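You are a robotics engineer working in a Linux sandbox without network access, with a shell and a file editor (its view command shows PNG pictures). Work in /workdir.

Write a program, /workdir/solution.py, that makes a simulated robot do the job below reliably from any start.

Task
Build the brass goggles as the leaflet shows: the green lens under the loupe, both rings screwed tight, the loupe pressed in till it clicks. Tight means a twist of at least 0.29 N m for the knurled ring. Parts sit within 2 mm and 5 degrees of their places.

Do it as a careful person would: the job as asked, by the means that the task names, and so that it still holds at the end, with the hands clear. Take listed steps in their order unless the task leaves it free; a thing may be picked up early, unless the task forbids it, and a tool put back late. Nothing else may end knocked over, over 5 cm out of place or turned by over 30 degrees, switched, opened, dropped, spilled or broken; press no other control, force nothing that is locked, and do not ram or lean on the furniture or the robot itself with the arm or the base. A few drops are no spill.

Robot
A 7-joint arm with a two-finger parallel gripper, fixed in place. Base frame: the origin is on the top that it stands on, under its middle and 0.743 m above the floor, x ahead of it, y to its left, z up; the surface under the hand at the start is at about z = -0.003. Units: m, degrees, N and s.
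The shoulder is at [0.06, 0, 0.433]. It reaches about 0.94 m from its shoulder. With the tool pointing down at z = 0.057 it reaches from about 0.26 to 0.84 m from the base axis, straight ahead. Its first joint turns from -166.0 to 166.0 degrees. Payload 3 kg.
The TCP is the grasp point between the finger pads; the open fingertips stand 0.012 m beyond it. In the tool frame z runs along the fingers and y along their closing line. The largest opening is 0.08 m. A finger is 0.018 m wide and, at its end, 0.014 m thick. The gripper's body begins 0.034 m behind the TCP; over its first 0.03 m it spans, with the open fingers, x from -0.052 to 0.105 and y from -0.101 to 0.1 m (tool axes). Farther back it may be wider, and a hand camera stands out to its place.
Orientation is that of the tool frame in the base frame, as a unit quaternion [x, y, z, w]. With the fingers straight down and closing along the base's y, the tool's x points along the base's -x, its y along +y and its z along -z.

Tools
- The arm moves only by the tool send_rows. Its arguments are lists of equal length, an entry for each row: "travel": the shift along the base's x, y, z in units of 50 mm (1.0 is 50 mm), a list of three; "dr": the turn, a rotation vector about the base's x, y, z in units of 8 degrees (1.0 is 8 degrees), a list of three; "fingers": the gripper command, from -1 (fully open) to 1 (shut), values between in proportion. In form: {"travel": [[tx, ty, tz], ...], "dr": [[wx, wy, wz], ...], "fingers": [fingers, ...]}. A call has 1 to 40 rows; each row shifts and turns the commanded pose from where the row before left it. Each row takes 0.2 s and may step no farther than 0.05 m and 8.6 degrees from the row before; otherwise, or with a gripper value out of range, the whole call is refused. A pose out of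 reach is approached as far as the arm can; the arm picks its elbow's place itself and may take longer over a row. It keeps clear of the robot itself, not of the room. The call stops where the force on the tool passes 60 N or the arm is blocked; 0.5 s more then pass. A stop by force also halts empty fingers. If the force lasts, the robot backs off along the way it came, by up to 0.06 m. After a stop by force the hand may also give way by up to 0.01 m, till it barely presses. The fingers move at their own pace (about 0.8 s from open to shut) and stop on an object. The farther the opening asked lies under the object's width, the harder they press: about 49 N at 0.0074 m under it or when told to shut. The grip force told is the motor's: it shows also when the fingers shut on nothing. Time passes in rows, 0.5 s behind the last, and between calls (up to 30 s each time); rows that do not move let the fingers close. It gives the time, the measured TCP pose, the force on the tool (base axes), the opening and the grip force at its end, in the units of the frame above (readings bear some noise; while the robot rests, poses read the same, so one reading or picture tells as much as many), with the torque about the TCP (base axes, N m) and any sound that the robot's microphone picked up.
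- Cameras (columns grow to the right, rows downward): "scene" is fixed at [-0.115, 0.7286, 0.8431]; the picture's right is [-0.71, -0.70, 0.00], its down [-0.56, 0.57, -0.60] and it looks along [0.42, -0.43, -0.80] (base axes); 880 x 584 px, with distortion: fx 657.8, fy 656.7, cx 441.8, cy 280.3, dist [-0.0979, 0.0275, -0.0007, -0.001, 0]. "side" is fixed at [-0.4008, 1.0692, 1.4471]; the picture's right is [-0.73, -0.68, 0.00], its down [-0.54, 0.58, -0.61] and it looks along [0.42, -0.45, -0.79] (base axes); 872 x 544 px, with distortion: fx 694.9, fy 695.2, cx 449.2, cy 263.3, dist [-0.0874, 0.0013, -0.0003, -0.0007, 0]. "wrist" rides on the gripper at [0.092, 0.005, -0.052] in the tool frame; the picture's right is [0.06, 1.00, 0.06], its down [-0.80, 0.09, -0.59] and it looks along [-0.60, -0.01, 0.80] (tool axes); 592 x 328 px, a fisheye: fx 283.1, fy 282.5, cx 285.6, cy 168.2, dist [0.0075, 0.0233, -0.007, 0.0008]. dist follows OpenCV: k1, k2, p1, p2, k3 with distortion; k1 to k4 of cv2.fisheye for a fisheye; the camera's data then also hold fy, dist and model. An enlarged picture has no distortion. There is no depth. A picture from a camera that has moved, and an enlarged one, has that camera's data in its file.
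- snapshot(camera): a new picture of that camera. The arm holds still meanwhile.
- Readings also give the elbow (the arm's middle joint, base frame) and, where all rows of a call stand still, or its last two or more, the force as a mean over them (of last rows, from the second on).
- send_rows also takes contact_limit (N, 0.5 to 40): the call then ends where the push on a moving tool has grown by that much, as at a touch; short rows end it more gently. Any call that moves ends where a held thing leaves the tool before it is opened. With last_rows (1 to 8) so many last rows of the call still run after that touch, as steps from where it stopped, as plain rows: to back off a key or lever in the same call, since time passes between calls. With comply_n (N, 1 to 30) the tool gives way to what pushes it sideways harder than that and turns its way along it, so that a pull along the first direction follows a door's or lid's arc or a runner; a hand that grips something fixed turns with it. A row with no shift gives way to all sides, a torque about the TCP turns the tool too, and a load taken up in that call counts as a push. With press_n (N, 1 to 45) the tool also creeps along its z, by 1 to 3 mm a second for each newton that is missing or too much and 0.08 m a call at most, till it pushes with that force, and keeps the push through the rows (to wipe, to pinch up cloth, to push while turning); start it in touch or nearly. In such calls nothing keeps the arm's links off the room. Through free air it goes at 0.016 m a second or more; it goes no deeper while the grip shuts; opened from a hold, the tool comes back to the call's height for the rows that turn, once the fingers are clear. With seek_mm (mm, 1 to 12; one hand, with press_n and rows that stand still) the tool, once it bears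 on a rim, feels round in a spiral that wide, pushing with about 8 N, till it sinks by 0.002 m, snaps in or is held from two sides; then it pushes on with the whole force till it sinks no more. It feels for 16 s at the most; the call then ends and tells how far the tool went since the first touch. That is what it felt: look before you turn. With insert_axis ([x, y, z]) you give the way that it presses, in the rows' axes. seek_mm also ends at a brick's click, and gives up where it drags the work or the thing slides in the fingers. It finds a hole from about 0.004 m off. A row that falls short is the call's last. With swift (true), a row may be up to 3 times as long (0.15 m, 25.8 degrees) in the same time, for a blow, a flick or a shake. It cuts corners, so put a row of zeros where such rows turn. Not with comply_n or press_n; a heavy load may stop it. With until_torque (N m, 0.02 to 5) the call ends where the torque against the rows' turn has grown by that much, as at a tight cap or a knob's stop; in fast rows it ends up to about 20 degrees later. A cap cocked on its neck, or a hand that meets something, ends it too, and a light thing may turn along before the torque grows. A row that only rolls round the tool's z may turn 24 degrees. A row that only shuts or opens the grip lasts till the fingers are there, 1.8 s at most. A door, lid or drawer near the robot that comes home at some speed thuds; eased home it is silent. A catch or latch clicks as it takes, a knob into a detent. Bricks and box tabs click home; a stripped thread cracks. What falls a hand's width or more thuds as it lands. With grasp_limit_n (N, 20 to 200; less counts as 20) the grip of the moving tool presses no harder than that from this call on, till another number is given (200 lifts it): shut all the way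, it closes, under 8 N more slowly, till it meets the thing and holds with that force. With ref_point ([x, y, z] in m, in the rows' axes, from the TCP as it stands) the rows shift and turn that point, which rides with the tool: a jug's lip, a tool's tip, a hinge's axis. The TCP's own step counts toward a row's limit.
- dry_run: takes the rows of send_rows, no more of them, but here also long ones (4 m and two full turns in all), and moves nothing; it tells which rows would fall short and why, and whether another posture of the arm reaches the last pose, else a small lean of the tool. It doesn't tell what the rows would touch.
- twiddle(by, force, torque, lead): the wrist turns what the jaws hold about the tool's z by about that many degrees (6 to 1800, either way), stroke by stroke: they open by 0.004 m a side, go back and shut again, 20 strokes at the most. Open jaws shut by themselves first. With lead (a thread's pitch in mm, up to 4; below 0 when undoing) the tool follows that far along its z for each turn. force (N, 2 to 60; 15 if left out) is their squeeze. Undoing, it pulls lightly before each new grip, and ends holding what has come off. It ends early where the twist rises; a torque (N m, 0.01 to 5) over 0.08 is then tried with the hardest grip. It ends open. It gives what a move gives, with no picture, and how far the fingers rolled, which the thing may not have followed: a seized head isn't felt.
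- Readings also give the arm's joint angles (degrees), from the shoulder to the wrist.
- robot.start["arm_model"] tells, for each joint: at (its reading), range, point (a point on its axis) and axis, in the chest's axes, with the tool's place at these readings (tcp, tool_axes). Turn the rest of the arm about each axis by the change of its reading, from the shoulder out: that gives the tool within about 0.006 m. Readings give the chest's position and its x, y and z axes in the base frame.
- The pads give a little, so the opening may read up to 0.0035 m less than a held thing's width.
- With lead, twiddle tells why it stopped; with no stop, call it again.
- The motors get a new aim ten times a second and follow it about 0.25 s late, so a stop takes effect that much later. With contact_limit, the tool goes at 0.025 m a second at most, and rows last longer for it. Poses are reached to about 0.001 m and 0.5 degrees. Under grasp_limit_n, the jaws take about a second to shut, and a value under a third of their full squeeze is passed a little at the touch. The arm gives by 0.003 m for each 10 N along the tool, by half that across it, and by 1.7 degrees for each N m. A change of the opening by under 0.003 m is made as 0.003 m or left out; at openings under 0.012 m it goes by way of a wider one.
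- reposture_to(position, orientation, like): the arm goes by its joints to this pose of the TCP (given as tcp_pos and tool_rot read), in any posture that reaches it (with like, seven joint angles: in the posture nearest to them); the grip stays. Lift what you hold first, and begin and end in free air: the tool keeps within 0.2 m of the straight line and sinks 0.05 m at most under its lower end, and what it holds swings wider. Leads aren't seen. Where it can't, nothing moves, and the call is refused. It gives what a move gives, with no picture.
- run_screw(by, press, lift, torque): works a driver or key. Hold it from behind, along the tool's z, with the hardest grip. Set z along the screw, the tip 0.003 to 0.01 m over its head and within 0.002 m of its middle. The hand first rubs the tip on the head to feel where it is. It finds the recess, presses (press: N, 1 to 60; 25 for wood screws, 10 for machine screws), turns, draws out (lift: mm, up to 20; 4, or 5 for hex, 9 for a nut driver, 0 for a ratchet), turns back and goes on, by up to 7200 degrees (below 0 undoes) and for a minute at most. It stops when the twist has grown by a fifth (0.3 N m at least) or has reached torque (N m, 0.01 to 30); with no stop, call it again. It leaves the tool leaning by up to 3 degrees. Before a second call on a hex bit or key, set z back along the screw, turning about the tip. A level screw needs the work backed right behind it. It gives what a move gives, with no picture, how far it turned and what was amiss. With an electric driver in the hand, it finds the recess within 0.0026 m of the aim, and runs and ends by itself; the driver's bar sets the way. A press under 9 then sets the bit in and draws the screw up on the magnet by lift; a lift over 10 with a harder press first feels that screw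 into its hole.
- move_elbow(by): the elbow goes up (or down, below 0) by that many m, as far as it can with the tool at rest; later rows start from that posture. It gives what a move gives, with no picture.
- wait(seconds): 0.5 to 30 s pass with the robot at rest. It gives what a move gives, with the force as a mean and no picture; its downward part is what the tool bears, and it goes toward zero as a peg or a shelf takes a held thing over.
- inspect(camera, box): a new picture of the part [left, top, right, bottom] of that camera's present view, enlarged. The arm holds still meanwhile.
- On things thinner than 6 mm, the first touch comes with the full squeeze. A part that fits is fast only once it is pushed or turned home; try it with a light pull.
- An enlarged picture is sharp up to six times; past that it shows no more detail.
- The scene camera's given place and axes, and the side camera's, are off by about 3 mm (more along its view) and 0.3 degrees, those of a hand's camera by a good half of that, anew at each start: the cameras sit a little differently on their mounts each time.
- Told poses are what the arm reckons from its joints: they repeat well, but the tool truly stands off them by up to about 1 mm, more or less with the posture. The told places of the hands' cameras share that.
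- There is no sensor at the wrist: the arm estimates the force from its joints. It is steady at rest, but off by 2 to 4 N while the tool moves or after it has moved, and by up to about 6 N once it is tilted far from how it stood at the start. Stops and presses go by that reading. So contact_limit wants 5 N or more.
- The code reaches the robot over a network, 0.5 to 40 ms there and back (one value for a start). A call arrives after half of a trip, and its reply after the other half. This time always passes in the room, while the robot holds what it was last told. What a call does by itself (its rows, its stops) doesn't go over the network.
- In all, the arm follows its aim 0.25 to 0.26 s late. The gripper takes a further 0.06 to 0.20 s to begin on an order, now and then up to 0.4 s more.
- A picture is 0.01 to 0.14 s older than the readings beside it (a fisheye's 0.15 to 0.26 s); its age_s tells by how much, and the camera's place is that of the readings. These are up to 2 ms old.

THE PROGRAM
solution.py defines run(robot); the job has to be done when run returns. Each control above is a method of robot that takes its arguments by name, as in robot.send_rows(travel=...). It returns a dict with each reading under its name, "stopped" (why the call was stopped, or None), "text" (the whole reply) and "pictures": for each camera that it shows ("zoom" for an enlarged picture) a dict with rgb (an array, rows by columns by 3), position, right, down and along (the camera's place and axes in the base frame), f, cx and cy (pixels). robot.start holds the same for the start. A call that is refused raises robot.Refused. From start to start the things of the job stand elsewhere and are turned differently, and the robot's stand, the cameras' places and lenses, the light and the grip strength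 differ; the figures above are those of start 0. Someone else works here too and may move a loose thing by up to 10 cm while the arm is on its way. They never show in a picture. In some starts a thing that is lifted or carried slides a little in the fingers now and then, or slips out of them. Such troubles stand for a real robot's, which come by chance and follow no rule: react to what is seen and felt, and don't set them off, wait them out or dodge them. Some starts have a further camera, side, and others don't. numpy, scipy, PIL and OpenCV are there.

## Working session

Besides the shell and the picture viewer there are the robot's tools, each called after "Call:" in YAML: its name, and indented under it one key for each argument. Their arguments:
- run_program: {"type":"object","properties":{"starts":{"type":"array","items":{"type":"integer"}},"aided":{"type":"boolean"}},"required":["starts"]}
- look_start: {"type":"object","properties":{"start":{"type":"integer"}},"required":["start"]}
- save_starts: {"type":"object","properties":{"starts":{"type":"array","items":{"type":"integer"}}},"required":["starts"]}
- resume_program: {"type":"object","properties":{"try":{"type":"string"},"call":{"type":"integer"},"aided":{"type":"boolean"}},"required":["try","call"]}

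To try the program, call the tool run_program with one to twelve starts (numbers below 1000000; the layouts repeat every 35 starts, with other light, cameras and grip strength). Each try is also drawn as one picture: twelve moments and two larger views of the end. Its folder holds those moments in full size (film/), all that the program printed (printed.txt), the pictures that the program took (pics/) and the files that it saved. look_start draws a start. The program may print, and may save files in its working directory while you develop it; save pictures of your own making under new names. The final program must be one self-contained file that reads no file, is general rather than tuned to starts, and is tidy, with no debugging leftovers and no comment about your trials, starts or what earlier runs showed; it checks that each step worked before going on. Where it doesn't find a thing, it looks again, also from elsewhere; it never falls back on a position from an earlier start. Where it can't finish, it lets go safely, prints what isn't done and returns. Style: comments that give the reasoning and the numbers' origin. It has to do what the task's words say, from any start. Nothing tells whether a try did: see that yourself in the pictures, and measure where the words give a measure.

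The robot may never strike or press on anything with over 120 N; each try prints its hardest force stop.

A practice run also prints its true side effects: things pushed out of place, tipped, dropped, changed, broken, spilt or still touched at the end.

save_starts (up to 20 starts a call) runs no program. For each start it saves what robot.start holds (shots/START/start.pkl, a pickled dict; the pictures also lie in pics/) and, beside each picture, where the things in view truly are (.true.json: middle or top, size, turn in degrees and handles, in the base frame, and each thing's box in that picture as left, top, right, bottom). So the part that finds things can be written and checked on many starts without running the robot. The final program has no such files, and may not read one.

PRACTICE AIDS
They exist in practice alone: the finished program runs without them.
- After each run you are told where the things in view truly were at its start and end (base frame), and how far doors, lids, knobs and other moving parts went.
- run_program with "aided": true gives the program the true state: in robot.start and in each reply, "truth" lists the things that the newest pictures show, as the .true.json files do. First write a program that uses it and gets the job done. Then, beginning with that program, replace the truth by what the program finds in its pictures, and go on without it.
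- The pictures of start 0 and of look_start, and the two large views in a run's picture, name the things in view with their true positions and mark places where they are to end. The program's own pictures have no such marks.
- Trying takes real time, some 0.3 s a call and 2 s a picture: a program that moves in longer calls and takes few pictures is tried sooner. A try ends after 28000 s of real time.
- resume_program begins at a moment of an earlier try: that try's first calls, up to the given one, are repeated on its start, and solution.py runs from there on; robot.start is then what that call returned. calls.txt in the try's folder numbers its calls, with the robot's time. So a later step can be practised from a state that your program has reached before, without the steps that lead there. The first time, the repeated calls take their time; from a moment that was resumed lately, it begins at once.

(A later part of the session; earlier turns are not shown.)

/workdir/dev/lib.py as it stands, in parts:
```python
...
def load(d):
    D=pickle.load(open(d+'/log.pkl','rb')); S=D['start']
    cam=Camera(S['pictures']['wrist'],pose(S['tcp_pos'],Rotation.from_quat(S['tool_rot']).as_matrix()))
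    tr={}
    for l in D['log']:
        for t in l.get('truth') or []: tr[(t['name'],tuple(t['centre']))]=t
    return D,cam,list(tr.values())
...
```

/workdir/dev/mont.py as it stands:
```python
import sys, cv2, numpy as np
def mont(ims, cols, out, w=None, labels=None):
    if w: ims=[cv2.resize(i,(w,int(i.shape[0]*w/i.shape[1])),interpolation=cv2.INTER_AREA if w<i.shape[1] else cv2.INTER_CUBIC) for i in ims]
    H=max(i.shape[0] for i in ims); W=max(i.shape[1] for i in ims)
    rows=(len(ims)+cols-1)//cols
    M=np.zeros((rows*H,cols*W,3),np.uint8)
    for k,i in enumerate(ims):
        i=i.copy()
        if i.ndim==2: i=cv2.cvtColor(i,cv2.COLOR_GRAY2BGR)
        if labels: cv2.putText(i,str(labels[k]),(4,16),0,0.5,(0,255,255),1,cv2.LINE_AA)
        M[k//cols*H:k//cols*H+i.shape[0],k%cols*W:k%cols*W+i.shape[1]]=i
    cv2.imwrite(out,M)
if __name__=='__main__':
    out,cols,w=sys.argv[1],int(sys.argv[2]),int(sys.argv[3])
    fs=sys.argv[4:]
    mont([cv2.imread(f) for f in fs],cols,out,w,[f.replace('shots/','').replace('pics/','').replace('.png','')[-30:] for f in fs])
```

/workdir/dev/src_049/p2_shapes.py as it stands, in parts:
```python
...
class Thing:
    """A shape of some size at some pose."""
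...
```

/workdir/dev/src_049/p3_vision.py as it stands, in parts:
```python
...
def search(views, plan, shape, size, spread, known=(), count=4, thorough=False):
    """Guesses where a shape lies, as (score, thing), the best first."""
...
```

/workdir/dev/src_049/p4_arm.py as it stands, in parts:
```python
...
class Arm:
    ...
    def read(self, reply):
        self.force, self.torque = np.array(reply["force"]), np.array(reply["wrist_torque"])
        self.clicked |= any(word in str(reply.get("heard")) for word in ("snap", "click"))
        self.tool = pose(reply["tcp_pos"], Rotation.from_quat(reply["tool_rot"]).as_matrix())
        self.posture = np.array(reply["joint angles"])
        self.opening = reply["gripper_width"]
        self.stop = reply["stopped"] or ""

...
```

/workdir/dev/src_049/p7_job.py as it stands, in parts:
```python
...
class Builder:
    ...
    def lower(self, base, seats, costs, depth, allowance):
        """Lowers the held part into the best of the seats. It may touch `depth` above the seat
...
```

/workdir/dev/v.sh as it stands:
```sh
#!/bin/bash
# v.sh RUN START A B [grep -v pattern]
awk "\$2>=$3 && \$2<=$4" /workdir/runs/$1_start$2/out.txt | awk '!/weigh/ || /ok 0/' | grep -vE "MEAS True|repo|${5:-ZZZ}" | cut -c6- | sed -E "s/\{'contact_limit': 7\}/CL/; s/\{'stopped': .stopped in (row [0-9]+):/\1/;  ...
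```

```bash
cd /workdir && cat runs/049_start342/printed.txt | tail -5; dev/v.sh 049 342 402 435; cat runs/028_start318/printed.txt | tail; grep -n "60 N" runs/*/out.txt | cut -c1-200; grep -n "^42[0-2] " runs/049_start342/calls.txt
```

```text
The goggles are built.
402 FIT#62 0.82 goggle frame [210.6 454.9 -5.8] tilt0.0 yaw-85.5 d [-0.5 -0.5 0.5] r [ 0. 0. -1.5]
402 FIT#63 0.77 knurled ring [207.6 490.9 24.5] tilt0.7 yaw-0.0 d [ 0.1 -0.2 -0.1] r [-0.5 -0.6 -0. ]
402 FIT#64 0.56 knurled ring [207.3 490.7 41.7] tilt178.1 yaw-0.0 d [ 0. -0.5 -0.8] r [-0.1 -1.2 -0. ]
402 AT second ring True [-0.1 -0.2 -0.6] tilt0.7
402 STEP stand_loupe
402 SETBACK the hand finds no room there
402 STEP lay_out loupe
405 FIT#65 0.80 loupe [335.4 246.2 -2.3] tilt89.4 yaw48.7 d [ 1.1 0. -1.5] r [-1.8 1. -0.2]
406 jaws p [386.4 245.2 81.2] F [-0.1, 1.8, -0.1] w13.8/0 
407 [ -4. -6. -57.9] r-0 CL p [381.4 239.1 23.6] F [0.6, 0.3, 1.0] w13.8/0 
408 [-0.7 -0.9 -8. ] r0 CL p [381.1 238.6 15.1] F [0.7, 0.0, 2.1] w13.8/0 
409 jaws {'grasp_limit_n': 200} p [381.2 238.6 15.1] F [0.9, -0.2, 2.2] w3.8/55 
410 [ 0. 0. 40.] r0 p [381.3 238.8 55.6] F [-0.4, -0.2, 1.1] w3.8/54 
412 FIT#66 0.83 loupe [335.7 246.1 38.4] tilt88.7 yaw48.5 d [ 0. -1.1 0.5] r [ 0.7 -1.6 -0.4]
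412 STEP put_down 90
418 FIT#67 0.81 loupe [-20.8 359.2 24. ] tilt90.0 yaw110.2 d [1.2 0.3 0.4] r [0.7 0.3 0.2]
419 [ -0.1 0.2 -19.5] r-0 CL p [ 6. 395.4 20.4] F [-1.1, -0.6, 1.1] w3.8/55 
420 [ 0. 0. -6.] r0 CL p [ 6.2 395.7 15.3] F [-1.0, -1.1, 0.3] w3.8/56 row 4 the force on the tool passed its limit at 60 N (the readings are from aft
421 [ 0.4 0.1 -0.8] r0 p [ 6.2 395.6 15. ] F [-0.4, -2.2, 3.8] w3.8/54 {'stops so far': '1, the hardest at 60 N'}
422 [-0.4 -0.2 0.5] r0 p [ 6.2 395.6 15. ] F [-0.7, -1.2, 0.4] w3.8/55 {'stops so far': '1, the hardest at 60 N'}
423 jaws p [ 6.1 395.6 14.9] F [-0.7, -1.1, 0.3] w13.8/0 {'stops so far': '1, the hardest at 60 N'}
424 [ 0. 0. 50.] r0 p [ 6.3 395.4 65.4] F [0.2, 0.5, -0.8] w13.8/0 {'stops so far': '1, the hardest at 60 N'}
425 jaws p [ 6.3 395.4 65.3] F [0.2, 0.6, -0.7] w79.7/0 {'stops so far': '1, the hardest at 60 N'}
434 FIT#68 0.81 loupe [-22.3 357. 0.5] tilt89.9 yaw110.7 d [-0.1 -1. 1. ] r [-0.1 -0.1 0.6]
434 weigh 15 ok 0
The goggles are built.
runs/028_start318/out.txt:186: 891 213 send t401 [ 0.  0. -4.] r0 {'contact_limit': 7} p [ 67.8 325.4  16.3] F [0.6, 0.2, -1.8] Tz 0.08 w3.6/67  {'stopped': 'stopped in row 3: the force on the tool pa
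runs/028_start318/out.txt:187: 891 214 send t402 [ 0.1 -0.2 -0.8] r0  p [ 67.9 325.2  16.1] F [-1.1, 1.9, 2.9] Tz 0.19 w3.6/67  {'stops so far': '1, the hardest at 60 N'}
runs/028_start318/out.txt:188: 892 215 send t402 [ 0.1 -0.2 -0.8] r0  p [ 68.  325.2  16.1] F [-0.9, 1.7, 2.8] Tz 0.18 w3.6/67  {'stops so far': '1, the hardest at 60 N'}
runs/028_start318/out.txt:189: 892 216 send t403 [ 0.1 -0.2 -0.8] r0  p [ 68.  325.1  16.1] F [-1.5, 1.2, 6.3] Tz 0.18 w3.6/67  {'stops so far': '1, the hardest at 60 N'}
runs/028_start318/out.txt:190: 893 217 send t404 [-0.1  0.4  2.3] r-0  p [ 68.2 325.   16.1] F [-0.4, -0.2, -0.4] Tz 0.14 w3.6/67  {'stops so far': '1, the hardest at 60 N'}
runs/028_start318/out.txt:191: 894 218 send t405 [0. 0. 0.] r0  p [ 68.2 324.9  16. ] F [-0.2, -0.4, -0.5] Tz 0.14 w13.7/0  {'stops so far': '1, the hardest at 60 N'}
runs/028_start318/out.txt:192: 894 219 send t406 [ 0.  0. 50.] r0  p [ 68.4 324.7  65.7] F [-0.6, -1.2, -0.7] Tz 0.07 w13.7/0  {'stops so far': '1, the hardest at 60 N'}
runs/028_start318/out.txt:193: 895 220 send t408 [0. 0. 0.] r0  p [ 68.5 325.   66.1] F [-1.2, -1.2, -1.1] Tz 0.09 w80.0/0  {'stops so far': '1, the hardest at 60 N'}
runs/028_start318/out.txt:206: 916 236 send t434 [0. 0. 0.] r0  p [ 53.1 373.3  54.7] F [0.5, 0.5, -0.9] Tz -0.14 w56.0/0  {'stops so far': '1, the hardest at 60 N'}
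runs/028_start318/out.txt:207: 917 237 send t437 [ 23.4 -32.  -41.6] r-0 {'contact_limit': 7} p [ 76.6 341.7  13.6] F [1.4, -0.8, -2.9] Tz -0.11 w56.0/0  {'stops so far': '1, the hardest at 60 N'}
runs/028_start318/out.txt:208: 917 238 send t439 [ 3.3 -4.6 -5.8] r0 {'contact_limit': 7} p [ 79.6 336.5   7.3] F [0.8, -0.2, -1.8] Tz -0.12 w56.0/0  {'stops so far': '1, the hardest at 60 N'}
runs/028_start318/out.txt:209: 918 239 send t441 [0. 0. 0.] r0 {'grasp_limit_n': 200} p [ 79.5 336.6   7.3] F [0.9, -0.3, -1.6] Tz -0.14 w45.2/67  {'stops so far': '1, the hardest at 60 N'}
runs/028_start318/out.txt:210: 920 240 send t442 [ 0.  0. 40.] r0  p [ 79.4 336.4  47.8] F [1.7, 1.1, -2.6] Tz -0.21 w45.2/66  {'stops so far': '1, the hardest at 60 N'}
runs/028_start318/out.txt:213: 924 243 repo t445   p [ 80.2 337.2 109.9] F [0.5, -0.2, -1.1] Tz -0.13 w45.2/66  {'stops so far': '1, the hardest at 60 N'}
runs/028_start318/out.txt:215: 927 244 repo t448   p [237.7 303.9 108.5] F [1.3, 0.8, -2.9] Tz -0.03 w45.2/67  {'stops so far': '1, the hardest at 60 N'}
runs/028_start318/out.txt:216: 929 245 repo t451   p [362.6 212.2 109.8] F [-0.6, 0.4, -1.2] Tz -0.04 w45.2/67  {'stops so far': '1, the hardest at 60 N'}
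runs/028_start318/out.txt:217: 930 246 repo t452   p [362.2 211.5  78.9] F [0.2, 1.1, -2.5] Tz -0.01 w45.2/67  {'stops so far': '1, the hardest at 60 N'}
runs/028_start318/out.txt:221: 936 251 send t457 [ -0.5   0.1 -19.3] r0 {'contact_limit': 7} p [362.  211.7  60.3] F [1.4, -0.9, -2.6] Tz -0.01 w45.2/67  {'stops so far': '1, the hardest at 60 N'}
runs/028_start318/out.txt:223: 938 253 send t460 [-0.2  0.5 -0.5] r0  p [362.1 211.5  47.2] F [2.5, -3.0, 0.0] Tz 0.02 w45.2/67  {'stops so far': '1, the hardest at 60 N'}
runs/028_start318/out.txt:224: 939 254 send t461 [-0.2  0.5 -0.5] r0  p [362.1 211.7  47.1] F [2.6, -4.9, 4.2] Tz 0.07 w45.2/67  {'stops so far': '1, the hardest at 60 N'}
runs/028_start318/out.txt:225: 939 255 send t461 [ 0.5 -0.6  0.9] r-0  p [362.1 211.9  47. ] F [2.2, -2.6, 0.4] Tz 0.08 w45.2/66  {'stops so far': '1, the hardest at 60 N'}
runs/028_start318/out.txt:226: 940 256 send t463 [0. 0. 0.] r0  p [361.7 212.8  47. ] F [1.0, 0.0, -0.5] Tz -0.03 w55.3/0  {'stops so far': '1, the hardest at 60 N'}
runs/028_start318/out.txt:227: 941 257 send t464 [ 0.  0. 50.] r0  p [361.7 212.4  97.4] F [1.2, -0.2, -2.7] Tz -0.26 w55.3/0  {'stops so far': '1, the hardest at 60 N'}
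runs/028_start318/out.txt:228: 941 258 send t465 [0. 0. 0.] r0  p [361.7 212.4  97.3] F [1.2, 0.0, -2.7] Tz -0.26 w80.0/0  {'stops so far': '1, the hardest at 60 N'}
runs/028_start318/out.txt:238: 962 272 send t491 [0. 0. 0.] r0  p [362.6 555.   70.7] F [0.3, 1.9, -0.3] Tz 0.15 w50.9/0  {'stops so far': '1, the hardest at 60 N'}
runs/028_start318/out.txt:239: 964 273 send t494 [  0.1  -0.  -57.1] r-0 {'contact_limit': 7} p [363.3 554.8  13.5] F [-1.1, -0.6, 0.8] Tz 0.05 w50.9/0  {'stops so far': '1, the hardest at 60 N'}
runs/028_start318/out.txt:240: 964 274 send t495 [-0.  -0.  -8.1] r0 {'contact_limit': 7} p [362.5 554.7   5. ] F [0.6, -0.3, -1.2] Tz 0.15 w50.9/0  {'stops so far': '1, the hardest at 60 N'}
runs/028_start318/out.txt:241: 966 275 send t497 [0. 0. 0.] r0 {'grasp_limit_n': 35} p [362.6 554.8   5. ] F [0.8, -0.4, -1.2] Tz 0.15 w41.0/30  {'stops so far': '1, the hardest at 60 N'}
runs/028_start318/out.txt:242: 967 276 send t499 [-0.1  0.1 40. ] r0  p [362.4 554.3  45.1] F [-0.5, -0.6, -2.6] Tz 0.05 w41.0/30  {'stops so far': '1, the hardest at 60 N'}
runs/028_start318/out.txt:245: 970 279 repo t501   p [361.6 554.8 109.8] F [0.1, 1.5, -0.8] Tz 0.03 w41.0/30  {'stops so far': '1, the hardest at 60 N'}
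runs/028_start318/out.txt:246: 972 280 repo t502   p [283.7 525.  109.9] F [-1.2, -0.1, -0.9] Tz 0.04 w41.0/30  {'stops so far': '1, the hardest at 60 N'}
runs/028_start318/out.txt:247: 972 281 repo t503   p [284.4 524.8  69.8] F [-0.7, -0.8, 0.1] Tz -0.01 w41.0/30  {'stops so far': '1, the hardest at 60 N'}
runs/028_start318/out.txt:251: 977 286 send t507 [ -0.1  -0.4 -19.2] r0 {'contact_limit': 7} p [284.1 524.6  51.1] F [0.2, 1.1, -2.0] Tz 0.0 w41.0/30  {'stops so far': '1, the hardest at 60 N'}
runs/028_start318/out.txt:252: 979 287 send t509 [  0.    0.  -11.5] r0 {'contact_limit': 7} p [284.3 525.3  40.5] F [-0.4, -0.4, 2.0] Tz -0.01 w41.0/30  {'stops so far': '1, the hardest at 60 N'}
runs/028_start318/out.txt:253: 980 288 send t510 [0. 0. 0.] r0  p [283.8 524.5  39.5] F [0.2, 1.1, -1.1] Tz -0.05 w50.9/0  {'stops so far': '1, the hardest at 60 N'}
runs/028_start318/out.txt:254: 981 289 send t512 [ 0.  0. 50.] r0  p [284.  524.5  90.1] F [-0.8, -0.1, -1.1] Tz -0.01 w50.9/0  {'stops so far': '1, the hardest at 60 N'}
runs/028_start318/out.txt:255: 982 290 send t513 [0. 0. 0.] r0  p [284.2 524.6  90.2] F [-0.7, -0.3, -1.4] Tz -0.02 w80.0/0  {'stops so far': '1, the hardest at 60 N'}
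runs/028_start318/out.txt:272: 999 300 send t531 [0. 0. 0.] r0  p [103.9 478.9  74. ] F [-0.3, 0.6, -0.5] Tz 0.13 w57.0/0  {'stops so far': '1, the hardest at 60 N'}
runs/028_start318/out.txt:273:1000 301 send t534 [ -0.2   1.2 -58.8] r-0 {'contact_limit': 7} p [103.7 479.6  15.1] F [-0.7, -0.4, -1.4] Tz 0.04 w57.0/0  {'stops so far': '1, the hardest at 60 N'}
runs/028_start318/out.txt:274:1001 302 send t536 [ 0.   0.  -8.1] r0 {'contact_limit': 7} p [103.7 480.1   6.4] F [-0.4, 0.2, -0.3] Tz 0.12 w57.0/0  {'stops so far': '1, the hardest at 60 N'}
runs/028_start318/out.txt:275:1002 303 send t537 [0. 0. 0.] r0 {'grasp_limit_n': 35} p [103.7 480.1   7. ] F [0.1, 0.2, -0.1] Tz 0.05 w48.3/32  {'stops so far': '1, the hardest at 60 N'}
runs/028_start318/out.txt:276:1003 304 send t539 [ 0.   0.2 40. ] r0  p [103.1 479.9  47.1] F [-0.8, -2.1, -0.6] Tz 0.05 w48.3/32  {'stops so far': '1, the hardest at 60 N'}
runs/028_start318/out.txt:279:1009 307 repo t543   p [281.2 452.6  75.2] F [0.3, 0.1, 0.2] Tz 0.04 w48.3/32  {'stops so far': '1, the hardest at 60 N'}
runs/028_start318/out.txt:284:1016 312 send t547 [ -0.3   0.3 -19. ] r-0 {'contact_limit': 7} p [280.7 453.   55.7] F [-0.1, 0.1, 0.4] Tz 0.06 w48.3/32  {'stops so far': '1, the hardest at 60 N'}
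runs/028_start318/out.txt:285:1019 313 send t550 [  0.    0.  -15.3] r0 {'contact_limit': 7} p [280.5 453.1  42. ] F [-0.1, -0.3, 3.3] Tz 0.02 w48.3/32  {'stops so far': '1, the hardest at 60 N'}
runs/028_start318/out.txt:286:1021 314 send t551 [0. 0. 0.] r0  p [280.4 453.2  41. ] F [-0.1, 0.7, 0.8] Tz 0.01 w58.3/0  {'stops so far': '1, the hardest at 60 N'}
runs/028_start318/out.txt:287:1021 315 send t552 [ 0.  0. 50.] r0  p [280.4 453.   90.8] F [-0.8, 0.9, -0.2] Tz -0.03 w58.3/0  {'stops so far': '1, the hardest at 60 N'}
runs/028_start318/out.txt:288:1022 316 send t553 [0. 0. 0.] r0  p [280.4 453.   90.7] F [-0.9, 0.9, -0.2] Tz -0.03 w80.0/0  {'stops so far': '1, the hardest at 60 N'}
runs/028_start318/out.txt:299:1042 324 send t570 [0. 0. 0.] r0  p [280.5 453.4  83.2] F [-1.8, 0.5, -1.0] Tz -0.06 w56.0/0  {'stops so far': '1, the hardest at 60 N'}
runs/028_start318/out.txt:300:1043 325 send t572 [  0.  -0. -40.] r0 {'contact_limit': 7} p [280.2 453.3  42.7] F [-0.3, 1.0, 1.1] Tz 0.24 w56.0/0  {'stops so far': '1, the hardest at 60 N'}
runs/028_start318/out.txt:301:1044 326 send t573 [0. 0. 0.] r0  p [280.1 453.3  42.5] F [-0.3, 1.0, 1.0] Tz 0.24 w53.0/0  {'stops so far': '1, the hardest at 60 N'}
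runs/028_start318/out.txt:302:1045 327 send t576 [0. 0. 0.] r85  p [280.1 453.2  42.7] F [-0.3, -0.5, -1.6] Tz -0.01 w53.0/0  {'stops so far': '1, the hardest at 60 N'}
runs/028_start318/out.txt:303:1047 328 send t578 [0. 0. 0.] r0 {'grasp_limit_n': 20} p [280.1 453.2  42.7] F [-0.4, -0.6, -1.6] Tz 0.0 w47.9/20  {'stops so far': '1, the hardest at 60 N'}
runs/028_start318/out.txt:304:1062 329 send t583 [ 0.   0.  -0.7] r-170 {'until_torque': 0.35} p [280.  453.   42.3] F [0.8, -0.8, -2.5] Tz 0.12 w47.7/19  {'stops so far': '1, the hardest at 60 N'}
runs/028_start318/out.txt:305:1064 330 send t584 [0. 0. 0.] r0  p [280.  453.2  42.5] F [0.8, -0.7, -2.3] Tz 0.11 w53.8/0  {'stops so far': '1, the hardest at 60 N'}
runs/028_start318/out.txt:306:1065 331 send t589 [0. 0. 0.] r170  p [280.8 453.1  42.6] F [-0.5, 0.3, -0.4] Tz 0.04 w53.8/0  {'stops so far': '1, the hardest at 60 N'}
runs/028_start318/out.txt:307:1068 332 send t590 [0. 0. 0.] r0 {'grasp_limit_n': 20} p [280.3 453.3  42.6] F [0.1, 0.0, -1.1] Tz 0.03 w48.5/20  {'stops so far': '1, the hardest at 60 N'}
runs/028_start318/out.txt:308:1085 333 send t597 [ 0.   0.  -0.7] r-170 {'until_torque': 0.35} p [280.7 452.8  42.1] F [-0.2, -0.3, -0.5] Tz 0.13 w48.5/19  {'stops so far': '1, the hardest at 60 N'}
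runs/028_start318/out.txt:309:1086 334 send t598 [0. 0. 0.] r0  p [280.8 452.8  42. ] F [-0.4, -0.6, -0.7] Tz 0.14 w54.5/0  {'stops so far': '1, the hardest at 60 N'}
runs/028_start318/out.txt:310:1088 335 send t602 [ 0.  0. -0.] r170  p [280.6 453.2  42.5] F [-0.9, 0.2, -0.9] Tz 0.09 w54.5/0  {'stops so far': '1, the hardest at 60 N'}
runs/028_start318/out.txt:311:1090 336 send t604 [0. 0. 0.] r0 {'grasp_limit_n': 20} p [280.7 453.1  42.5] F [-1.0, 0.2, -0.8] Tz 0.1 w48.1/17  {'stops so far': '1, the hardest at 60 N'}
runs/028_start318/out.txt:312:1101 337 send t609 [ 0.   0.  -0.7] r-170 {'until_torque': 0.35} p [280.3 453.   42.4] F [-0.4, -1.1, -0.8] Tz 0.02 w48.1/17  {'stops so far': '1, the hardest at 60 N'}
runs/028_start318/out.txt:313:1102 338 send t610 [0. 0. 0.] r0  p [280.3 453.   42.4] F [-0.8, -0.9, -0.7] Tz 0.01 w54.0/0  {'stops so far': '1, the hardest at 60 N'}
runs/028_start318/out.txt:314:1103 339 send t615 [ 0.  0. -0.] r170  p [281.  453.1  42.8] F [0.7, -0.2, -1.6] Tz 0.03 w54.0/0  {'stops so far': '1, the hardest at 60 N'}
runs/028_start318/out.txt:315:1106 340 send t617 [0. 0. 0.] r0 {'grasp_limit_n': 20} p [280.7 453.2  42.6] F [-0.6, -0.5, -1.0] Tz 0.03 w48.3/18  {'stops so far': '1, the hardest at 60 N'}
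runs/028_start318/out.txt:316:1122 341 send t624 [ 0.   0.  -0.7] r-170 {'until_torque': 0.35} p [280.6 452.8  41.9] F [-0.9, 0.0, 0.2] Tz -0.06 w48.3/19  {'stops so far': '1, the hardest at 60 N'}
runs/028_start318/out.txt:317:1124 342 send t625 [0. 0. 0.] r0  p [280.6 452.7  41.8] F [-0.8, -0.1, 0.1] Tz -0.04 w54.3/0  {'stops so far': '1, the hardest at 60 N'}
runs/028_start318/out.txt:318:1126 343 send t630 [ 0.  0. -0.] r170  p [280.6 453.5  42.7] F [-0.5, -0.7, -0.6] Tz 0.11 w54.3/0  {'stops so far': '1, the hardest at 60 N'}
runs/028_start318/out.txt:319:1129 344 send t631 [0. 0. 0.] r0 {'grasp_limit_n': 20} p [280.5 453.   42.7] F [-0.7, -0.1, 0.5] Tz 0.11 w48.3/18  {'stops so far': '1, the hardest at 60 N'}
runs/028_start318/out.txt:320:1141 345 send t636 [ 0.   0.  -0.7] r-170 {'until_torque': 0.35} p [280.2 452.8  42.4] F [0.2, 2.5, -0.3] Tz -0.01 w48.3/18  {'stops so far': '1, the hardest at 60 N'}
runs/028_start318/out.txt:321:1142 346 send t637 [0. 0. 0.] r0  p [280.4 453.   42.5] F [1.2, 2.0, 0.1] Tz 0.02 w54.3/0  {'stops so far': '1, the hardest at 60 N'}
runs/028_start318/out.txt:322:1144 347 send t642 [ 0.  0. -0.] r170  p [280.3 453.5  42.8] F [-1.0, 0.8, -1.0] Tz 0.16 w54.3/0  {'stops so far': '1, the hardest at 60 N'}
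runs/028_start318/out.txt:323:1147 348 send t644 [0. 0. 0.] r0 {'grasp_limit_n': 20} p [280.1 453.4  42.6] F [-0.4, 1.6, -0.5] Tz 0.1 w48.1/18  {'stops so far': '1, the hardest at 60 N'}
runs/028_start318/out.txt:324:1161 349 send t649 [ 0.   0.  -0.7] r-170 {'until_torque': 0.35} p [280.8 452.7  41.7] F [-0.5, -0.8, -1.0] Tz 0.08 w48.1/18  {'stops so far': '1, the hardest at 60 N'}
< truncated lines 102-222 >
... {'stops so far': '1, the hardest at 60 N'}
runs/028_start318/out.txt:527:1913 543 send t1009 [ 0.  0. 50.] r0  p [300.5 424.9 108.6] F [0.2, 1.4, 0.2] Tz 0.02 w20.7/0  {'stops so far': '1, the hardest at 60 N'}
runs/028_start318/out.txt:528:1913 544 send t1010 [0. 0. 0.] r0  p [300.6 425.  108.5] F [0.2, 1.5, 0.4] Tz 0.02 w80.0/0  {'stops so far': '1, the hardest at 60 N'}
runs/049_start342/out.txt:402:1073 420 send t781 [ 0.  0. -6.] r0 {'contact_limit': 7} p [  6.2 395.7  15.3] F [-1.0, -1.1, 0.3] Tz 0.18 w3.8/56  {'stopped': 'stopped in row 4: the force on the tool p
runs/049_start342/out.txt:403:1073 421 send t782 [ 0.4  0.1 -0.8] r0  p [  6.2 395.6  15. ] F [-0.4, -2.2, 3.8] Tz 0.16 w3.8/54  {'stops so far': '1, the hardest at 60 N'}
runs/049_start342/out.txt:404:1074 422 send t782 [-0.4 -0.2  0.5] r0  p [  6.2 395.6  15. ] F [-0.7, -1.2, 0.4] Tz 0.15 w3.8/55  {'stops so far': '1, the hardest at 60 N'}
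runs/049_start342/out.txt:405:1074 423 send t784 [0. 0. 0.] r0  p [  6.1 395.6  14.9] F [-0.7, -1.1, 0.3] Tz 0.16 w13.8/0  {'stops so far': '1, the hardest at 60 N'}
runs/049_start342/out.txt:406:1075 424 send t785 [ 0.  0. 50.] r0  p [  6.3 395.4  65.4] F [0.2, 0.5, -0.8] Tz -0.01 w13.8/0  {'stops so far': '1, the hardest at 60 N'}
runs/049_start342/out.txt:407:1075 425 send t787 [0. 0. 0.] r0  p [  6.3 395.4  65.3] F [0.2, 0.6, -0.7] Tz -0.02 w79.7/0  {'stops so far': '1, the hardest at 60 N'}
runs/049_start342/out.txt:420:1095 442 send t814 [0. 0. 0.] r0  p [ 53.6 404.6  57.3] F [-0.6, 0.0, -0.4] Tz -0.17 w55.7/0  {'stops so far': '1, the hardest at 60 N'}
runs/049_start342/out.txt:421:1096 443 send t817 [-36.2 -14.1 -42.3] r0 {'contact_limit': 7} p [ 17.7 390.7  14.3] F [1.4, 0.8, 1.9] Tz -0.1 w55.7/0  {'stops so far': '1, the hardest at 60 N'}
runs/049_start342/out.txt:422:1096 444 send t819 [-5.3 -2.  -5.8] r0 {'contact_limit': 7} p [ 12.9 388.9   9.2] F [0.9, 1.5, 1.5] Tz 0.04 w55.7/0  {'stops so far': '1, the hardest at 60 N'}
runs/049_start342/out.txt:423:1097 445 send t820 [0. 0. 0.] r0 {'grasp_limit_n': 200} p [ 12.8 388.7   9.2] F [0.4, 0.9, 0.3] Tz 0.04 w45.6/54  {'stops so far': '1, the hardest at 60 N'}
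runs/049_start342/out.txt:424:1098 446 send t822 [ 0.  0. 40.] r0  p [ 12.2 388.5  48.9] F [-0.4, 1.7, -0.1] Tz -0.14 w45.6/55  {'stops so far': '1, the hardest at 60 N'}
runs/049_start342/out.txt:427:1103 449 repo t825   p [ 12.4 388.4 110.2] F [0.2, 0.4, -0.4] Tz -0.1 w45.6/54  {'stops so far': '1, the hardest at 60 N'}
runs/049_start342/out.txt:428:1105 450 repo t828   p [123.4 316.8  96. ] F [0.1, 0.3, 0.9] Tz 0.07 w45.6/54  {'stops so far': '1, the hardest at 60 N'}
runs/049_start342/out.txt:429:1106 451 repo t830   p [233.8 247.2  97.1] F [-0.6, 1.0, 0.6] Tz 0.06 w45.6/55  {'stops so far': '1, the hardest at 60 N'}
runs/049_start342/out.txt:430:1108 452 repo t832   p [329.9 192.2 110. ] F [-1.4, 0.8, -0.4] Tz 0.28 w45.4/55  {'stops so far': '1, the hardest at 60 N'}
runs/049_start342/out.txt:431:1109 453 repo t833   p [329.5 192.7  81.8] F [-0.6, -0.1, 0.9] Tz 0.28 w45.4/55  {'stops so far': '1, the hardest at 60 N'}
runs/049_start342/out.txt:435:1115 458 send t838 [ -0.6   0.5 -19.4] r0 {'contact_limit': 7} p [329.1 192.4  61.9] F [-1.4, 1.3, 2.1] Tz 0.26 w45.4/55  {'stops so far': '1, the hardest at 60 N'}
runs/049_start342/out.txt:436:1117 459 send t840 [  0.    0.  -13.9] r0 {'contact_limit': 7} p [330.1 191.9  49.7] F [2.1, -0.4, 4.5] Tz 0.24 w45.4/54  {'stops so far': '1, the hardest at 60 N'}
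runs/049_start342/out.txt:437:1118 460 send t842 [0. 0. 0.] r0  p [330.  191.9  49.6] F [-0.7, 1.3, 1.6] Tz 0.21 w55.5/0  {'stops so far': '1, the hardest at 60 N'}
runs/049_start342/out.txt:438:1119 461 send t843 [ 0.  0. 50.] r0  p [329.5 192.8  99.4] F [-0.2, -0.7, 1.0] Tz 0.38 w55.5/0  {'stops so far': '1, the hardest at 60 N'}
runs/049_start342/out.txt:439:1119 462 send t845 [0. 0. 0.] r0  p [329.5 192.8  99.3] F [-0.2, -0.6, 0.9] Tz 0.38 w79.5/0  {'stops so far': '1, the hardest at 60 N'}
runs/049_start342/out.txt:449:1137 473 send t866 [0. 0. 0.] r0  p [213.3 419.   80.6] F [-0.4, 0.0, -0.6] Tz -0.01 w56.5/0  {'stops so far': '1, the hardest at 60 N'}
runs/049_start342/out.txt:450:1138 474 send t868 [ -0.   0. -40.] r-0 {'contact_limit': 7} p [213.4 419.2  41.3] F [-1.3, 0.8, 2.4] Tz -0.15 w56.5/0  {'stops so far': '1, the hardest at 60 N'}
runs/049_start342/out.txt:451:1138 475 send t869 [0. 0. 0.] r0  p [213.4 419.2  41.2] F [-1.2, 0.8, 2.4] Tz -0.15 w53.4/0  {'stops so far': '1, the hardest at 60 N'}
runs/049_start342/out.txt:452:1139 476 send t872 [0. 0. 0.] r85  p [213.3 419.5  40.8] F [0.4, 0.6, -0.3] Tz -0.03 w53.4/0  {'stops so far': '1, the hardest at 60 N'}
runs/049_start342/out.txt:453:1140 477 send t873 [0. 0. 0.] r-1  p [213.5 419.6  40.9] F [-0.5, 1.6, 0.5] Tz -0.04 w53.4/0  {'stops so far': '1, the hardest at 60 N'}
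runs/049_start342/out.txt:454:1140 478 send t874 [0. 0. 0.] r-1  p [213.6 419.6  41. ] F [-0.8, 1.6, 0.6] Tz 0.04 w53.4/0  {'stops so far': '1, the hardest at 60 N'}
runs/049_start342/out.txt:455:1140 479 send t874 [0. 0. 0.] r-1  p [213.6 419.6  40.9] F [-0.9, 1.7, 1.0] Tz 0.01 w53.4/0  {'stops so far': '1, the hardest at 60 N'}
runs/049_start342/out.txt:456:1141 480 send t875 [0. 0. 0.] r-1  p [213.6 419.6  40.9] F [-0.5, 1.3, 0.3] Tz -0.06 w53.4/0  {'stops so far': '1, the hardest at 60 N'}
runs/049_start342/out.txt:457:1141 481 send t876 [0. 0. 0.] r-1  p [213.7 419.6  40.9] F [-0.9, 1.9, -0.5] Tz -0.13 w53.4/0  {'stops so far': '1, the hardest at 60 N'}
runs/049_start342/out.txt:458:1143 482 send t877 [0. 0. 0.] r0 {'grasp_limit_n': 200} p [213.1 418.9  40.9] F [-0.8, 2.7, -0.6] Tz -0.15 w48.2/55  {'stops so far': '1, the hardest at 60 N'}
runs/049_start342/out.txt:459:1145 483 send t878 [0. 0. 0.] r-2  p [212.9 418.9  40.9] F [0.4, 3.5, -1.1] Tz 0.79 w48.2/55  {'stops so far': '1, the hardest at 60 N'}
runs/049_start342/out.txt:460:1147 484 send t879 [0. 0. 0.] r0  p [213.  418.8  40.9] F [-0.3, 1.7, 0.1] Tz -0.04 w54.1/0  {'stops so far': '1, the hardest at 60 N'}
runs/049_start342/out.txt:462:1147 485 send t880 [0. 0. 0.] r0  p [213.  418.8  40.9] F [-0.4, 1.8, 0.2] Tz -0.04 w54.1/0  {'stops so far': '1, the hardest at 60 N'}
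runs/049_start342/out.txt:463:1148 486 send t882 [ 0.  0. 50.] r0  p [213.6 418.3  90.7] F [-0.1, 0.8, 0.3] Tz -0.03 w54.1/0  {'stops so far': '1, the hardest at 60 N'}
runs/049_start342/out.txt:464:1148 487 send t883 [0. 0. 0.] r0  p [213.5 418.4  90.6] F [-0.1, 0.8, 0.2] Tz -0.04 w80.0/0  {'stops so far': '1, the hardest at 60 N'}
runs/049_start342/out.txt:477:1164 495 send t900 [0. 0. 0.] r0  p [207.9 491.3  80.4] F [0.2, 0.7, 0.9] Tz 0.08 w56.0/0  {'stops so far': '1, the hardest at 60 N'}
runs/049_start342/out.txt:478:1165 496 send t903 [ -0.   0. -40.] r0 {'contact_limit': 7} p [207.6 491.   41.1] F [1.1, -0.2, 1.2] Tz -0.05 w56.0/0  {'stops so far': '1, the hardest at 60 N'}
runs/049_start342/out.txt:479:1165 497 send t904 [0. 0. 0.] r0  p [207.8 490.9  41.2] F [1.1, -0.2, 1.1] Tz -0.05 w56.0/0  {'stops so far': '1, the hardest at 60 N'}
runs/049_start342/out.txt:480:1166 498 send t906 [0. 0. 0.] r85  p [207.2 491.1  40.8] F [0.1, 2.0, 0.5] Tz -0.19 w56.0/0  {'stops so far': '1, the hardest at 60 N'}
runs/049_start342/out.txt:481:1166 499 send t907 [0. 0. 0.] r-1  p [207.2 491.1  40.8] F [-0.2, 2.4, -0.2] Tz -0.02 w56.0/0  {'stops so far': '1, the hardest at 60 N'}
runs/049_start342/out.txt:482:1167 500 send t908 [0. 0. 0.] r-1  p [207.2 491.1  40.8] F [-0.6, 2.2, -0.4] Tz -0.07 w56.0/0  {'stops so far': '1, the hardest at 60 N'}
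runs/049_start342/out.txt:483:1167 501 send t908 [0. 0. 0.] r-1  p [207.2 491.   40.7] F [-0.5, 0.9, 0.4] Tz -0.16 w56.0/0  {'stops so far': '1, the hardest at 60 N'}
runs/049_start342/out.txt:484:1167 502 send t909 [0. 0. 0.] r-1  p [207.2 491.   40.7] F [-0.6, 1.1, 0.4] Tz -0.17 w56.0/0  {'stops so far': '1, the hardest at 60 N'}
runs/049_start342/out.txt:485:1168 503 send t910 [0. 0. 0.] r-1  p [207.2 491.   40.7] F [-0.6, -0.4, 0.4] Tz -0.14 w56.0/0  {'stops so far': '1, the hardest at 60 N'}
runs/049_start342/out.txt:486:1172 504 send t912 [0. 0. 0.] r0 {'grasp_limit_n': 200} p [207.1 491.1  40.7] F [-0.4, -0.3, 1.1] Tz -0.14 w48.0/54  {'stops so far': '1, the hardest at 60 N'}
runs/049_start342/out.txt:487:1174 505 send t912 [0. 0. 0.] r-2  p [207.9 491.   40.7] F [1.5, -0.8, 0.4] Tz 0.64 w48.0/55  {'stops so far': '1, the hardest at 60 N'}
runs/049_start342/out.txt:488:1176 506 send t914 [0. 0. 0.] r0  p [207.9 491.   40.7] F [0.1, 2.1, 0.3] Tz 0.09 w54.1/0  {'stops so far': '1, the hardest at 60 N'}
runs/049_start342/out.txt:490:1177 507 send t914 [0. 0. 0.] r0  p [207.9 491.   40.7] F [0.0, 2.1, 0.2] Tz 0.08 w54.1/0  {'stops so far': '1, the hardest at 60 N'}
runs/049_start342/out.txt:491:1177 508 send t916 [ 0.  0. 50.] r0  p [207.5 490.5  91.2] F [-0.7, 0.7, 0.2] Tz 0.0 w54.1/0  {'stops so far': '1, the hardest at 60 N'}
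runs/049_start342/out.txt:492:1178 509 send t917 [0. 0. 0.] r0  p [207.6 490.7  91.2] F [-1.1, 0.3, -0.3] Tz 0.0 w80.0/0  {'stops so far': '1, the hardest at 60 N'}
runs/049_start342/out.txt:512:1499 528 send t981 [0. 0. 0.] r0  p [331.4 183.6 119.8] F [-1.1, 1.2, -0.3] Tz -0.11 w21.3/0  {'stops so far': '1, the hardest at 60 N'}
runs/049_start342/out.txt:513:1501 529 send t984 [ -1.8  -3.5 -57.6] r0 {'contact_limit': 7} p [329.6 180.1  62.5] F [1.9, 0.5, 0.5] Tz -0.08 w21.3/0  {'stops so far': '1, the hardest at 60 N'}
runs/049_start342/out.txt:514:1501 530 send t986 [-0.3 -0.6 -8.1] r0 {'contact_limit': 7} p [329.  179.8  53.8] F [-1.0, 0.0, 0.3] Tz -0.02 w21.3/0  {'stops so far': '1, the hardest at 60 N'}
runs/049_start342/out.txt:515:1502 531 send t987 [0. 0. 0.] r0 {'grasp_limit_n': 200} p [329.  179.8  53.9] F [-0.5, 0.1, 0.4] Tz -0.03 w11.8/55  {'stops so far': '1, the hardest at 60 N'}
runs/049_start342/out.txt:516:1504 532 send t989 [ 2.4  3.3 39.8] r0  p [331.3 183.2  93.1] F [-1.0, -1.0, 0.5] Tz -0.09 w11.8/55  {'stops so far': '1, the hardest at 60 N'}
runs/049_start342/out.txt:518:1509 535 repo t992   p [235.8 402.2  90.7] F [-2.0, 0.7, 0.9] Tz -0.08 w11.7/55  {'stops so far': '1, the hardest at 60 N'}
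runs/049_start342/out.txt:522:1518 540 send t997 [  0.6  -0.2 -18.5] r0 {'contact_limit': 7} p [236.8 400.9  71.9] F [-1.1, 0.4, -0.2] Tz -0.2 w11.5/55  {'stops so far': '1, the hardest at 60 N'}
runs/049_start342/out.txt:524:1526 542 send t1000 [ 0.2 -0.1 -0.7] r0  p [236.8 401.8  59.8] F [-3.8, 1.0, 2.9] Tz -0.01 w11.5/55  {'stops so far': '1, the hardest at 60 N'}
runs/049_start342/out.txt:525:1528 543 send t1001 [ 0.2 -0.1 -0.7] r0  p [236.8 401.8  59.8] F [-3.7, 0.8, 3.2] Tz -0.02 w11.5/55  {'stops so far': '1, the hardest at 60 N'}
runs/049_start342/out.txt:526:1530 544 send t1002 [-0.2  0.1  1.4] r0  p [236.9 401.6  59.9] F [-3.7, 2.6, 0.3] Tz 0.09 w11.5/55  {'stops so far': '1, the hardest at 60 N'}
runs/049_start342/out.txt:527:1533 545 send t1002 [ 0.   0.  -1.5] r0  p [236.8 401.7  59.8] F [-2.7, 0.9, 3.0] Tz 0.06 w11.5/55  {'stops so far': '1, the hardest at 60 N'}
runs/049_start342/out.txt:528:1535 546 send t1003 [ 0.1 -0.2 -1.5] r0  p [236.9 401.8  59.8] F [-4.6, 0.9, 8.7] Tz 0.06 w11.5/55  {'stops so far': '1, the hardest at 60 N'}
runs/049_start342/out.txt:529:1537 547 send t1004 [-0.1 -0.2 -1.5] r0  p [236.9 401.8  59.7] F [-5.0, 0.4, 11.6] Tz 0.07 w11.5/55  {'stops so far': '1, the hardest at 60 N'}
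runs/049_start342/out.txt:530:1539 548 send t1005 [-0.1 -0.2 -1.5] r0  p [236.9 401.9  59.7] F [-5.4, -0.9, 17.1] Tz 0.04 w11.5/55  {'stops so far': '1, the hardest at 60 N'}
runs/049_start342/out.txt:531:1541 549 send t1005 [-0.2 -0.4 -1.5] r0  p [236.8 401.9  59.7] F [-4.4, -0.2, 19.1] Tz 0.05 w11.5/55  {'stops so far': '1, the hardest at 60 N'}
runs/049_start342/out.txt:532:1543 550 send t1006 [-0.1 -0.3 -1.5] r0  p [236.8 402.1  59.6] F [-4.7, -1.0, 24.5] Tz 0.05 w11.5/55  {'stops so far': '1, the hardest at 60 N'}
runs/049_start342/out.txt:533:1545 551 send t1007 [-0.1 -0.4 -1.5] r0  p [236.7 402.1  59.5] F [-3.4, -0.5, 26.5] Tz 0.06 w11.5/55  {'stops so far': '1, the hardest at 60 N'}
runs/049_start342/out.txt:534:1547 552 send t1008 [ 0.4  1.9 10.2] r1  p [236.9 401.6  59.9] F [-3.4, -0.9, 4.8] Tz -0.09 w11.5/55  {'stops so far': '1, the hardest at 60 N'}
runs/049_start342/out.txt:535:1549 553 send t1009 [0. 0. 0.] r0  p [236.9 401.6  59.8] F [-0.6, 0.3, 1.0] Tz -0.11 w21.4/0  {'stops so far': '1, the hardest at 60 N'}
runs/049_start342/out.txt:536:1549 554 send t1010 [ 0.  0. 50.] r0  p [237.2 401.8 109.3] F [-1.1, 0.8, -0.3] Tz -0.05 w21.4/0  {'stops so far': '1, the hardest at 60 N'}
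runs/049_start342/out.txt:537:1550 555 send t1012 [0. 0. 0.] r0  p [237.2 401.6 109.2] F [-0.5, 1.1, 0.6] Tz -0.18 w80.0/0  {'stops so far': '1, the hardest at 60 N'}
runs/049_start342/out.txt:538:1551 556 send t1013 [0. 0. 0.] r0  p [237.1 401.6 109.1] F [-0.5, 1.1, 0.7] Tz -0.18 w0.0/42  {'stops so far': '1, the hardest at 60 N'}
runs/049_start342/out.txt:541:1556 559 send t1018 [ 0.   0.  -1.5] r0  p [239.6 399.6  78.4] F [0.5, 1.0, 5.0] Tz -0.06 w0.0/42  {'stops so far': '1, the hardest at 60 N'}
runs/049_start342/out.txt:542:1558 560 send t1019 [ 0.1  0.  -1.5] r0  p [239.9 399.1  78.3] F [0.8, 0.6, 7.3] Tz -0.07 w0.0/42  {'stops so far': '1, the hardest at 60 N'}
runs/049_start342/out.txt:543:1560 561 send t1020 [ 0.1  0.  -1.5] r0  p [240.7 399.5  78.1] F [0.5, 0.3, 9.3] Tz -0.04 w0.0/42  {'stops so far': '1, the hardest at 60 N'}
runs/049_start342/out.txt:544:1561 562 send t1021 [ 0.1 -0.  -1.5] r0  p [241.  399.8  78. ] F [-0.5, 0.0, 15.3] Tz 0.02 w0.0/42  {'stops so far': '1, the hardest at 60 N'}
runs/049_start342/out.txt:545:1563 563 send t1022 [-0.  -0.1 -1.5] r0  p [240.4 399.7  77.9] F [0.9, -0.4, 18.5] Tz 0.03 w0.0/42  {'stops so far': '1, the hardest at 60 N'}
runs/049_start342/out.txt:546:1565 564 send t1022 [ 0.1 -0.1 -1.5] r0  p [240.9 400.1  77.8] F [0.0, -1.8, 23.7] Tz 0.04 w0.0/41  {'stops so far': '1, the hardest at 60 N'}
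runs/049_start342/out.txt:547:1566 565 send t1023 [ 0.  -0.2 -1.5] r0  p [241.1 399.2  77.1] F [1.1, -3.5, 24.4] Tz -0.03 w0.0/42 heard': 'snap' {'stops so far': '1, the hardest at 60 N'}
runs/049_start342/out.txt:548:1568 566 send t1024 [0.7 0.1 9.1] r0  p [240.6 398.1  77. ] F [-0.6, 2.6, 0.0] Tz -0.11 w0.0/42  {'stops so far': '1, the hardest at 60 N'}
runs/049_start342/out.txt:549:1571 567 send t1025 [0. 0. 0.] r0  p [240.6 398.1  77. ] F [-0.3, 2.6, -0.2] Tz -0.12 w9.9/0  {'stops so far': '1, the hardest at 60 N'}
runs/049_start342/out.txt:550:1572 568 send t1026 [ 0.  0. 50.] r0  p [240.7 398.5 126.3] F [-0.4, 1.3, -0.3] Tz -0.14 w9.9/0  {'stops so far': '1, the hardest at 60 N'}
runs/049_start342/out.txt:551:1572 569 send t1028 [0. 0. 0.] r0  p [240.2 398.1 126.1] F [-1.5, 2.0, -0.5] Tz -0.11 w80.0/0  {'stops so far': '1, the hardest at 60 N'}
420:420 781.0 s send_rows
421:421 781.8 s send_rows
422:422 782.5 s send_rows
```

```bash
cd /workdir && cat > dev/y9.py <<'E'
# shares of the one-view base checks in lower()
import glob,re,collections,numpy as np
S=collections.defaultdict(list)
for f in sorted(glob.glob('runs/0[2-9]*_start*/out.txt')):
    if int(f[5:8])<22: continue
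    L=open(f).read().split('\n')
    for i,l in enumerate(L):
        m=re.search(r'MEAS (\w+) ([\d.]+) (.*)',l)
        if m:
            j=i-1
            while 'FIT' in L[j] or 'IMPL' in L[j]: j-=1
            if ' repo ' in L[j] and ('weigh 288' not in L[j-1]+L[j-2]) :
                n=m.group(3).split()[-1]; S[n].append(float(m.group(2)))
                sh=[float(x.split()[3]) for x in L[j+1:i] if 'FIT' in x]
                if n!='frame' and (float(m.group(2))<.76 or (len(sh)>1 and sh[1]>=sh[0])): print(f,l,sh)
for k,v in S.items(): print(k,len(v),np.percentile(v,[0,2,10,50]))
E
python dev/y9.py
```

```text
runs/022_start142/out.txt  824 253 MEAS True 0.72 green lens [0.72]
runs/022_start142/out.txt 1193 412 MEAS True 0.62 second guard [0.62, 0.49]
runs/022_start142/out.txt 1206 417 MEAS False 0.52 second guard [0.51, 0.52]
runs/028_start314/out.txt 1023 302 MEAS True 0.83 second guard [0.83, 0.83]
runs/049_start341/out.txt  814 357 MEAS True 0.73 second guard [0.66, 0.73]
runs/049_start341/out.txt  822 362 MEAS False 0.44 second guard [0.44, 0.38]
frame 262 [0.   0.   0.76 0.86]
lens 161 [0.72  0.786 0.87  0.92 ]
guard 159 [0.44   0.7428 0.87   0.91  ]
stand 85 [0.8  0.81 0.83 0.89]
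```

```bash
cd /workdir
python - <<'E'
import json,glob,numpy as np
for s in list(range(35))+[51,66,86,101,156,171,191,206,226,241]:
    T={}
    for f in glob.glob(f'shots/{s}/pics/*.true.json'):
        d=json.load(open(f)); d=d if isinstance(d,list) else d.get('things',d)
        for t in d: T[t['name']]=t
    if 'leaflet' in T and 'goggle frame' in T:
        l,f=T['leaflet'],T['goggle frame']; k=[x for x in l if 'turn' in x][0]; m=[x for x in l if x in('middle','top')][0]
        a=np.radians(f[k]); n=np.array([-np.sin(a),np.cos(a)]); u=np.array([np.cos(a),np.sin(a)]); p=np.array(l[m][:2])-(.06,0)
        print(s,'fy%d dl%d n%.2f u%.2f'%(f[k],(l[k]-f[k]+180)%360-180,p@n,p@u),end=' | ')
E
python dev/mont.py my/m.png 2 700 runs/049_start344/pics/000_scene.png shots/29/pics/000_scene.png
```

```text
Traceback (most recent call last):
  File "<stdin>", line 8, in <module>
IndexError: list index out of range
```

View /workdir/my/m.png

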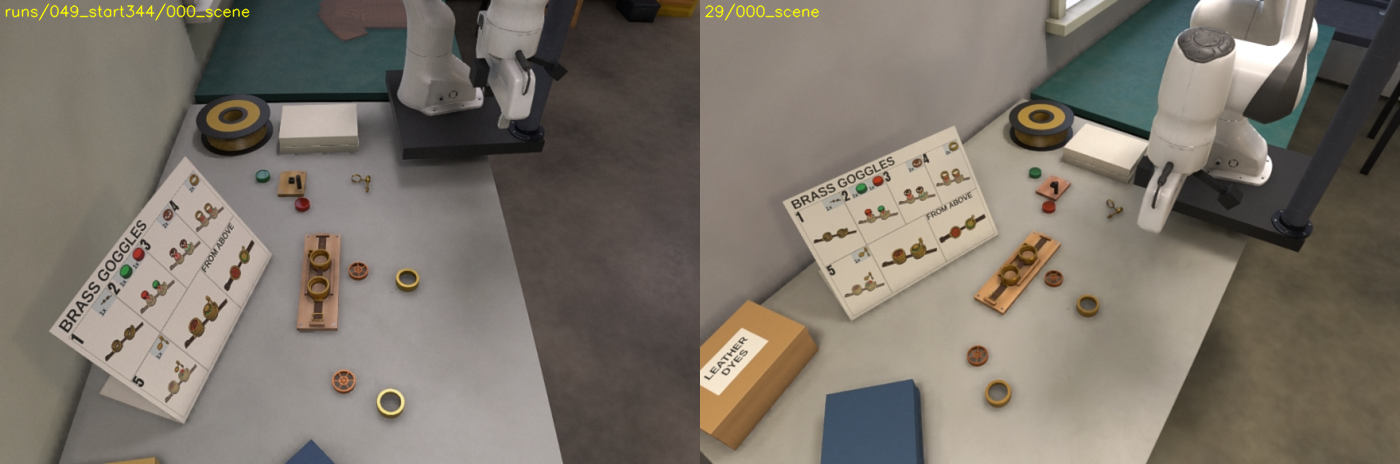

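```bash
cd /workdir && head -c 400 shots/29/pics/000_scene.true.json; echo; python - <<'E'
import json,glob,numpy as np
for s in list(range(40))+[51,66,86,101,156,171,191,206,226,241]:
    T={}
    for f in glob.glob(f'shots/{s}/pics/*.true.json'):
        d=json.load(open(f)); d=d if isinstance(d,list) else d.get('things',d)
        for t in d: T[t['name']]=t
    if 'leaflet' in T and 'goggle frame' in T:
        l,f=T['leaflet'],T['goggle frame']; k=[x for x in l if 'turn' in x or 'yaw' in x or 'deg' in x][0]; m=[x for x in l if x in('middle','top','pos')][0]
        a=np.radians(f[k]); n=np.array([-np.sin(a),np.cos(a)]); u=np.array([np.cos(a),np.sin(a)]); p=np.array(l[m][:2])-(.06,0)
        print(s,'fy%d dl%d n%.2f u%.2f'%(f[k],(l[k]-f[k]+180)%360-180,p@n,p@u),end=' | ')
E
```

```text
{"time_s": 0.0, "things": [{"name": "red lens", "centre": [0.391, 0.279, 0.003], "size": [0.036, 0.036, 0.015], "yaw": -153.0, "tilt": 0, "foot_top_z": [-0.005, 0.01], "box": [430, 253, 448, 269]}, {"name": "lens guard", "centre": [0.323, 0.729, 0.0], "size": [0.042, 0.042, 0.01], "yaw": 176.0, "tilt": 0, "foot_top_z": [-0.005, 0.005], "box": [335, 434, 362, 462]}, {"name": "green lens", "centre":Traceback (most recent call last):
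  File "<stdin>", line 8, in <module>
IndexError: list index out of range
```

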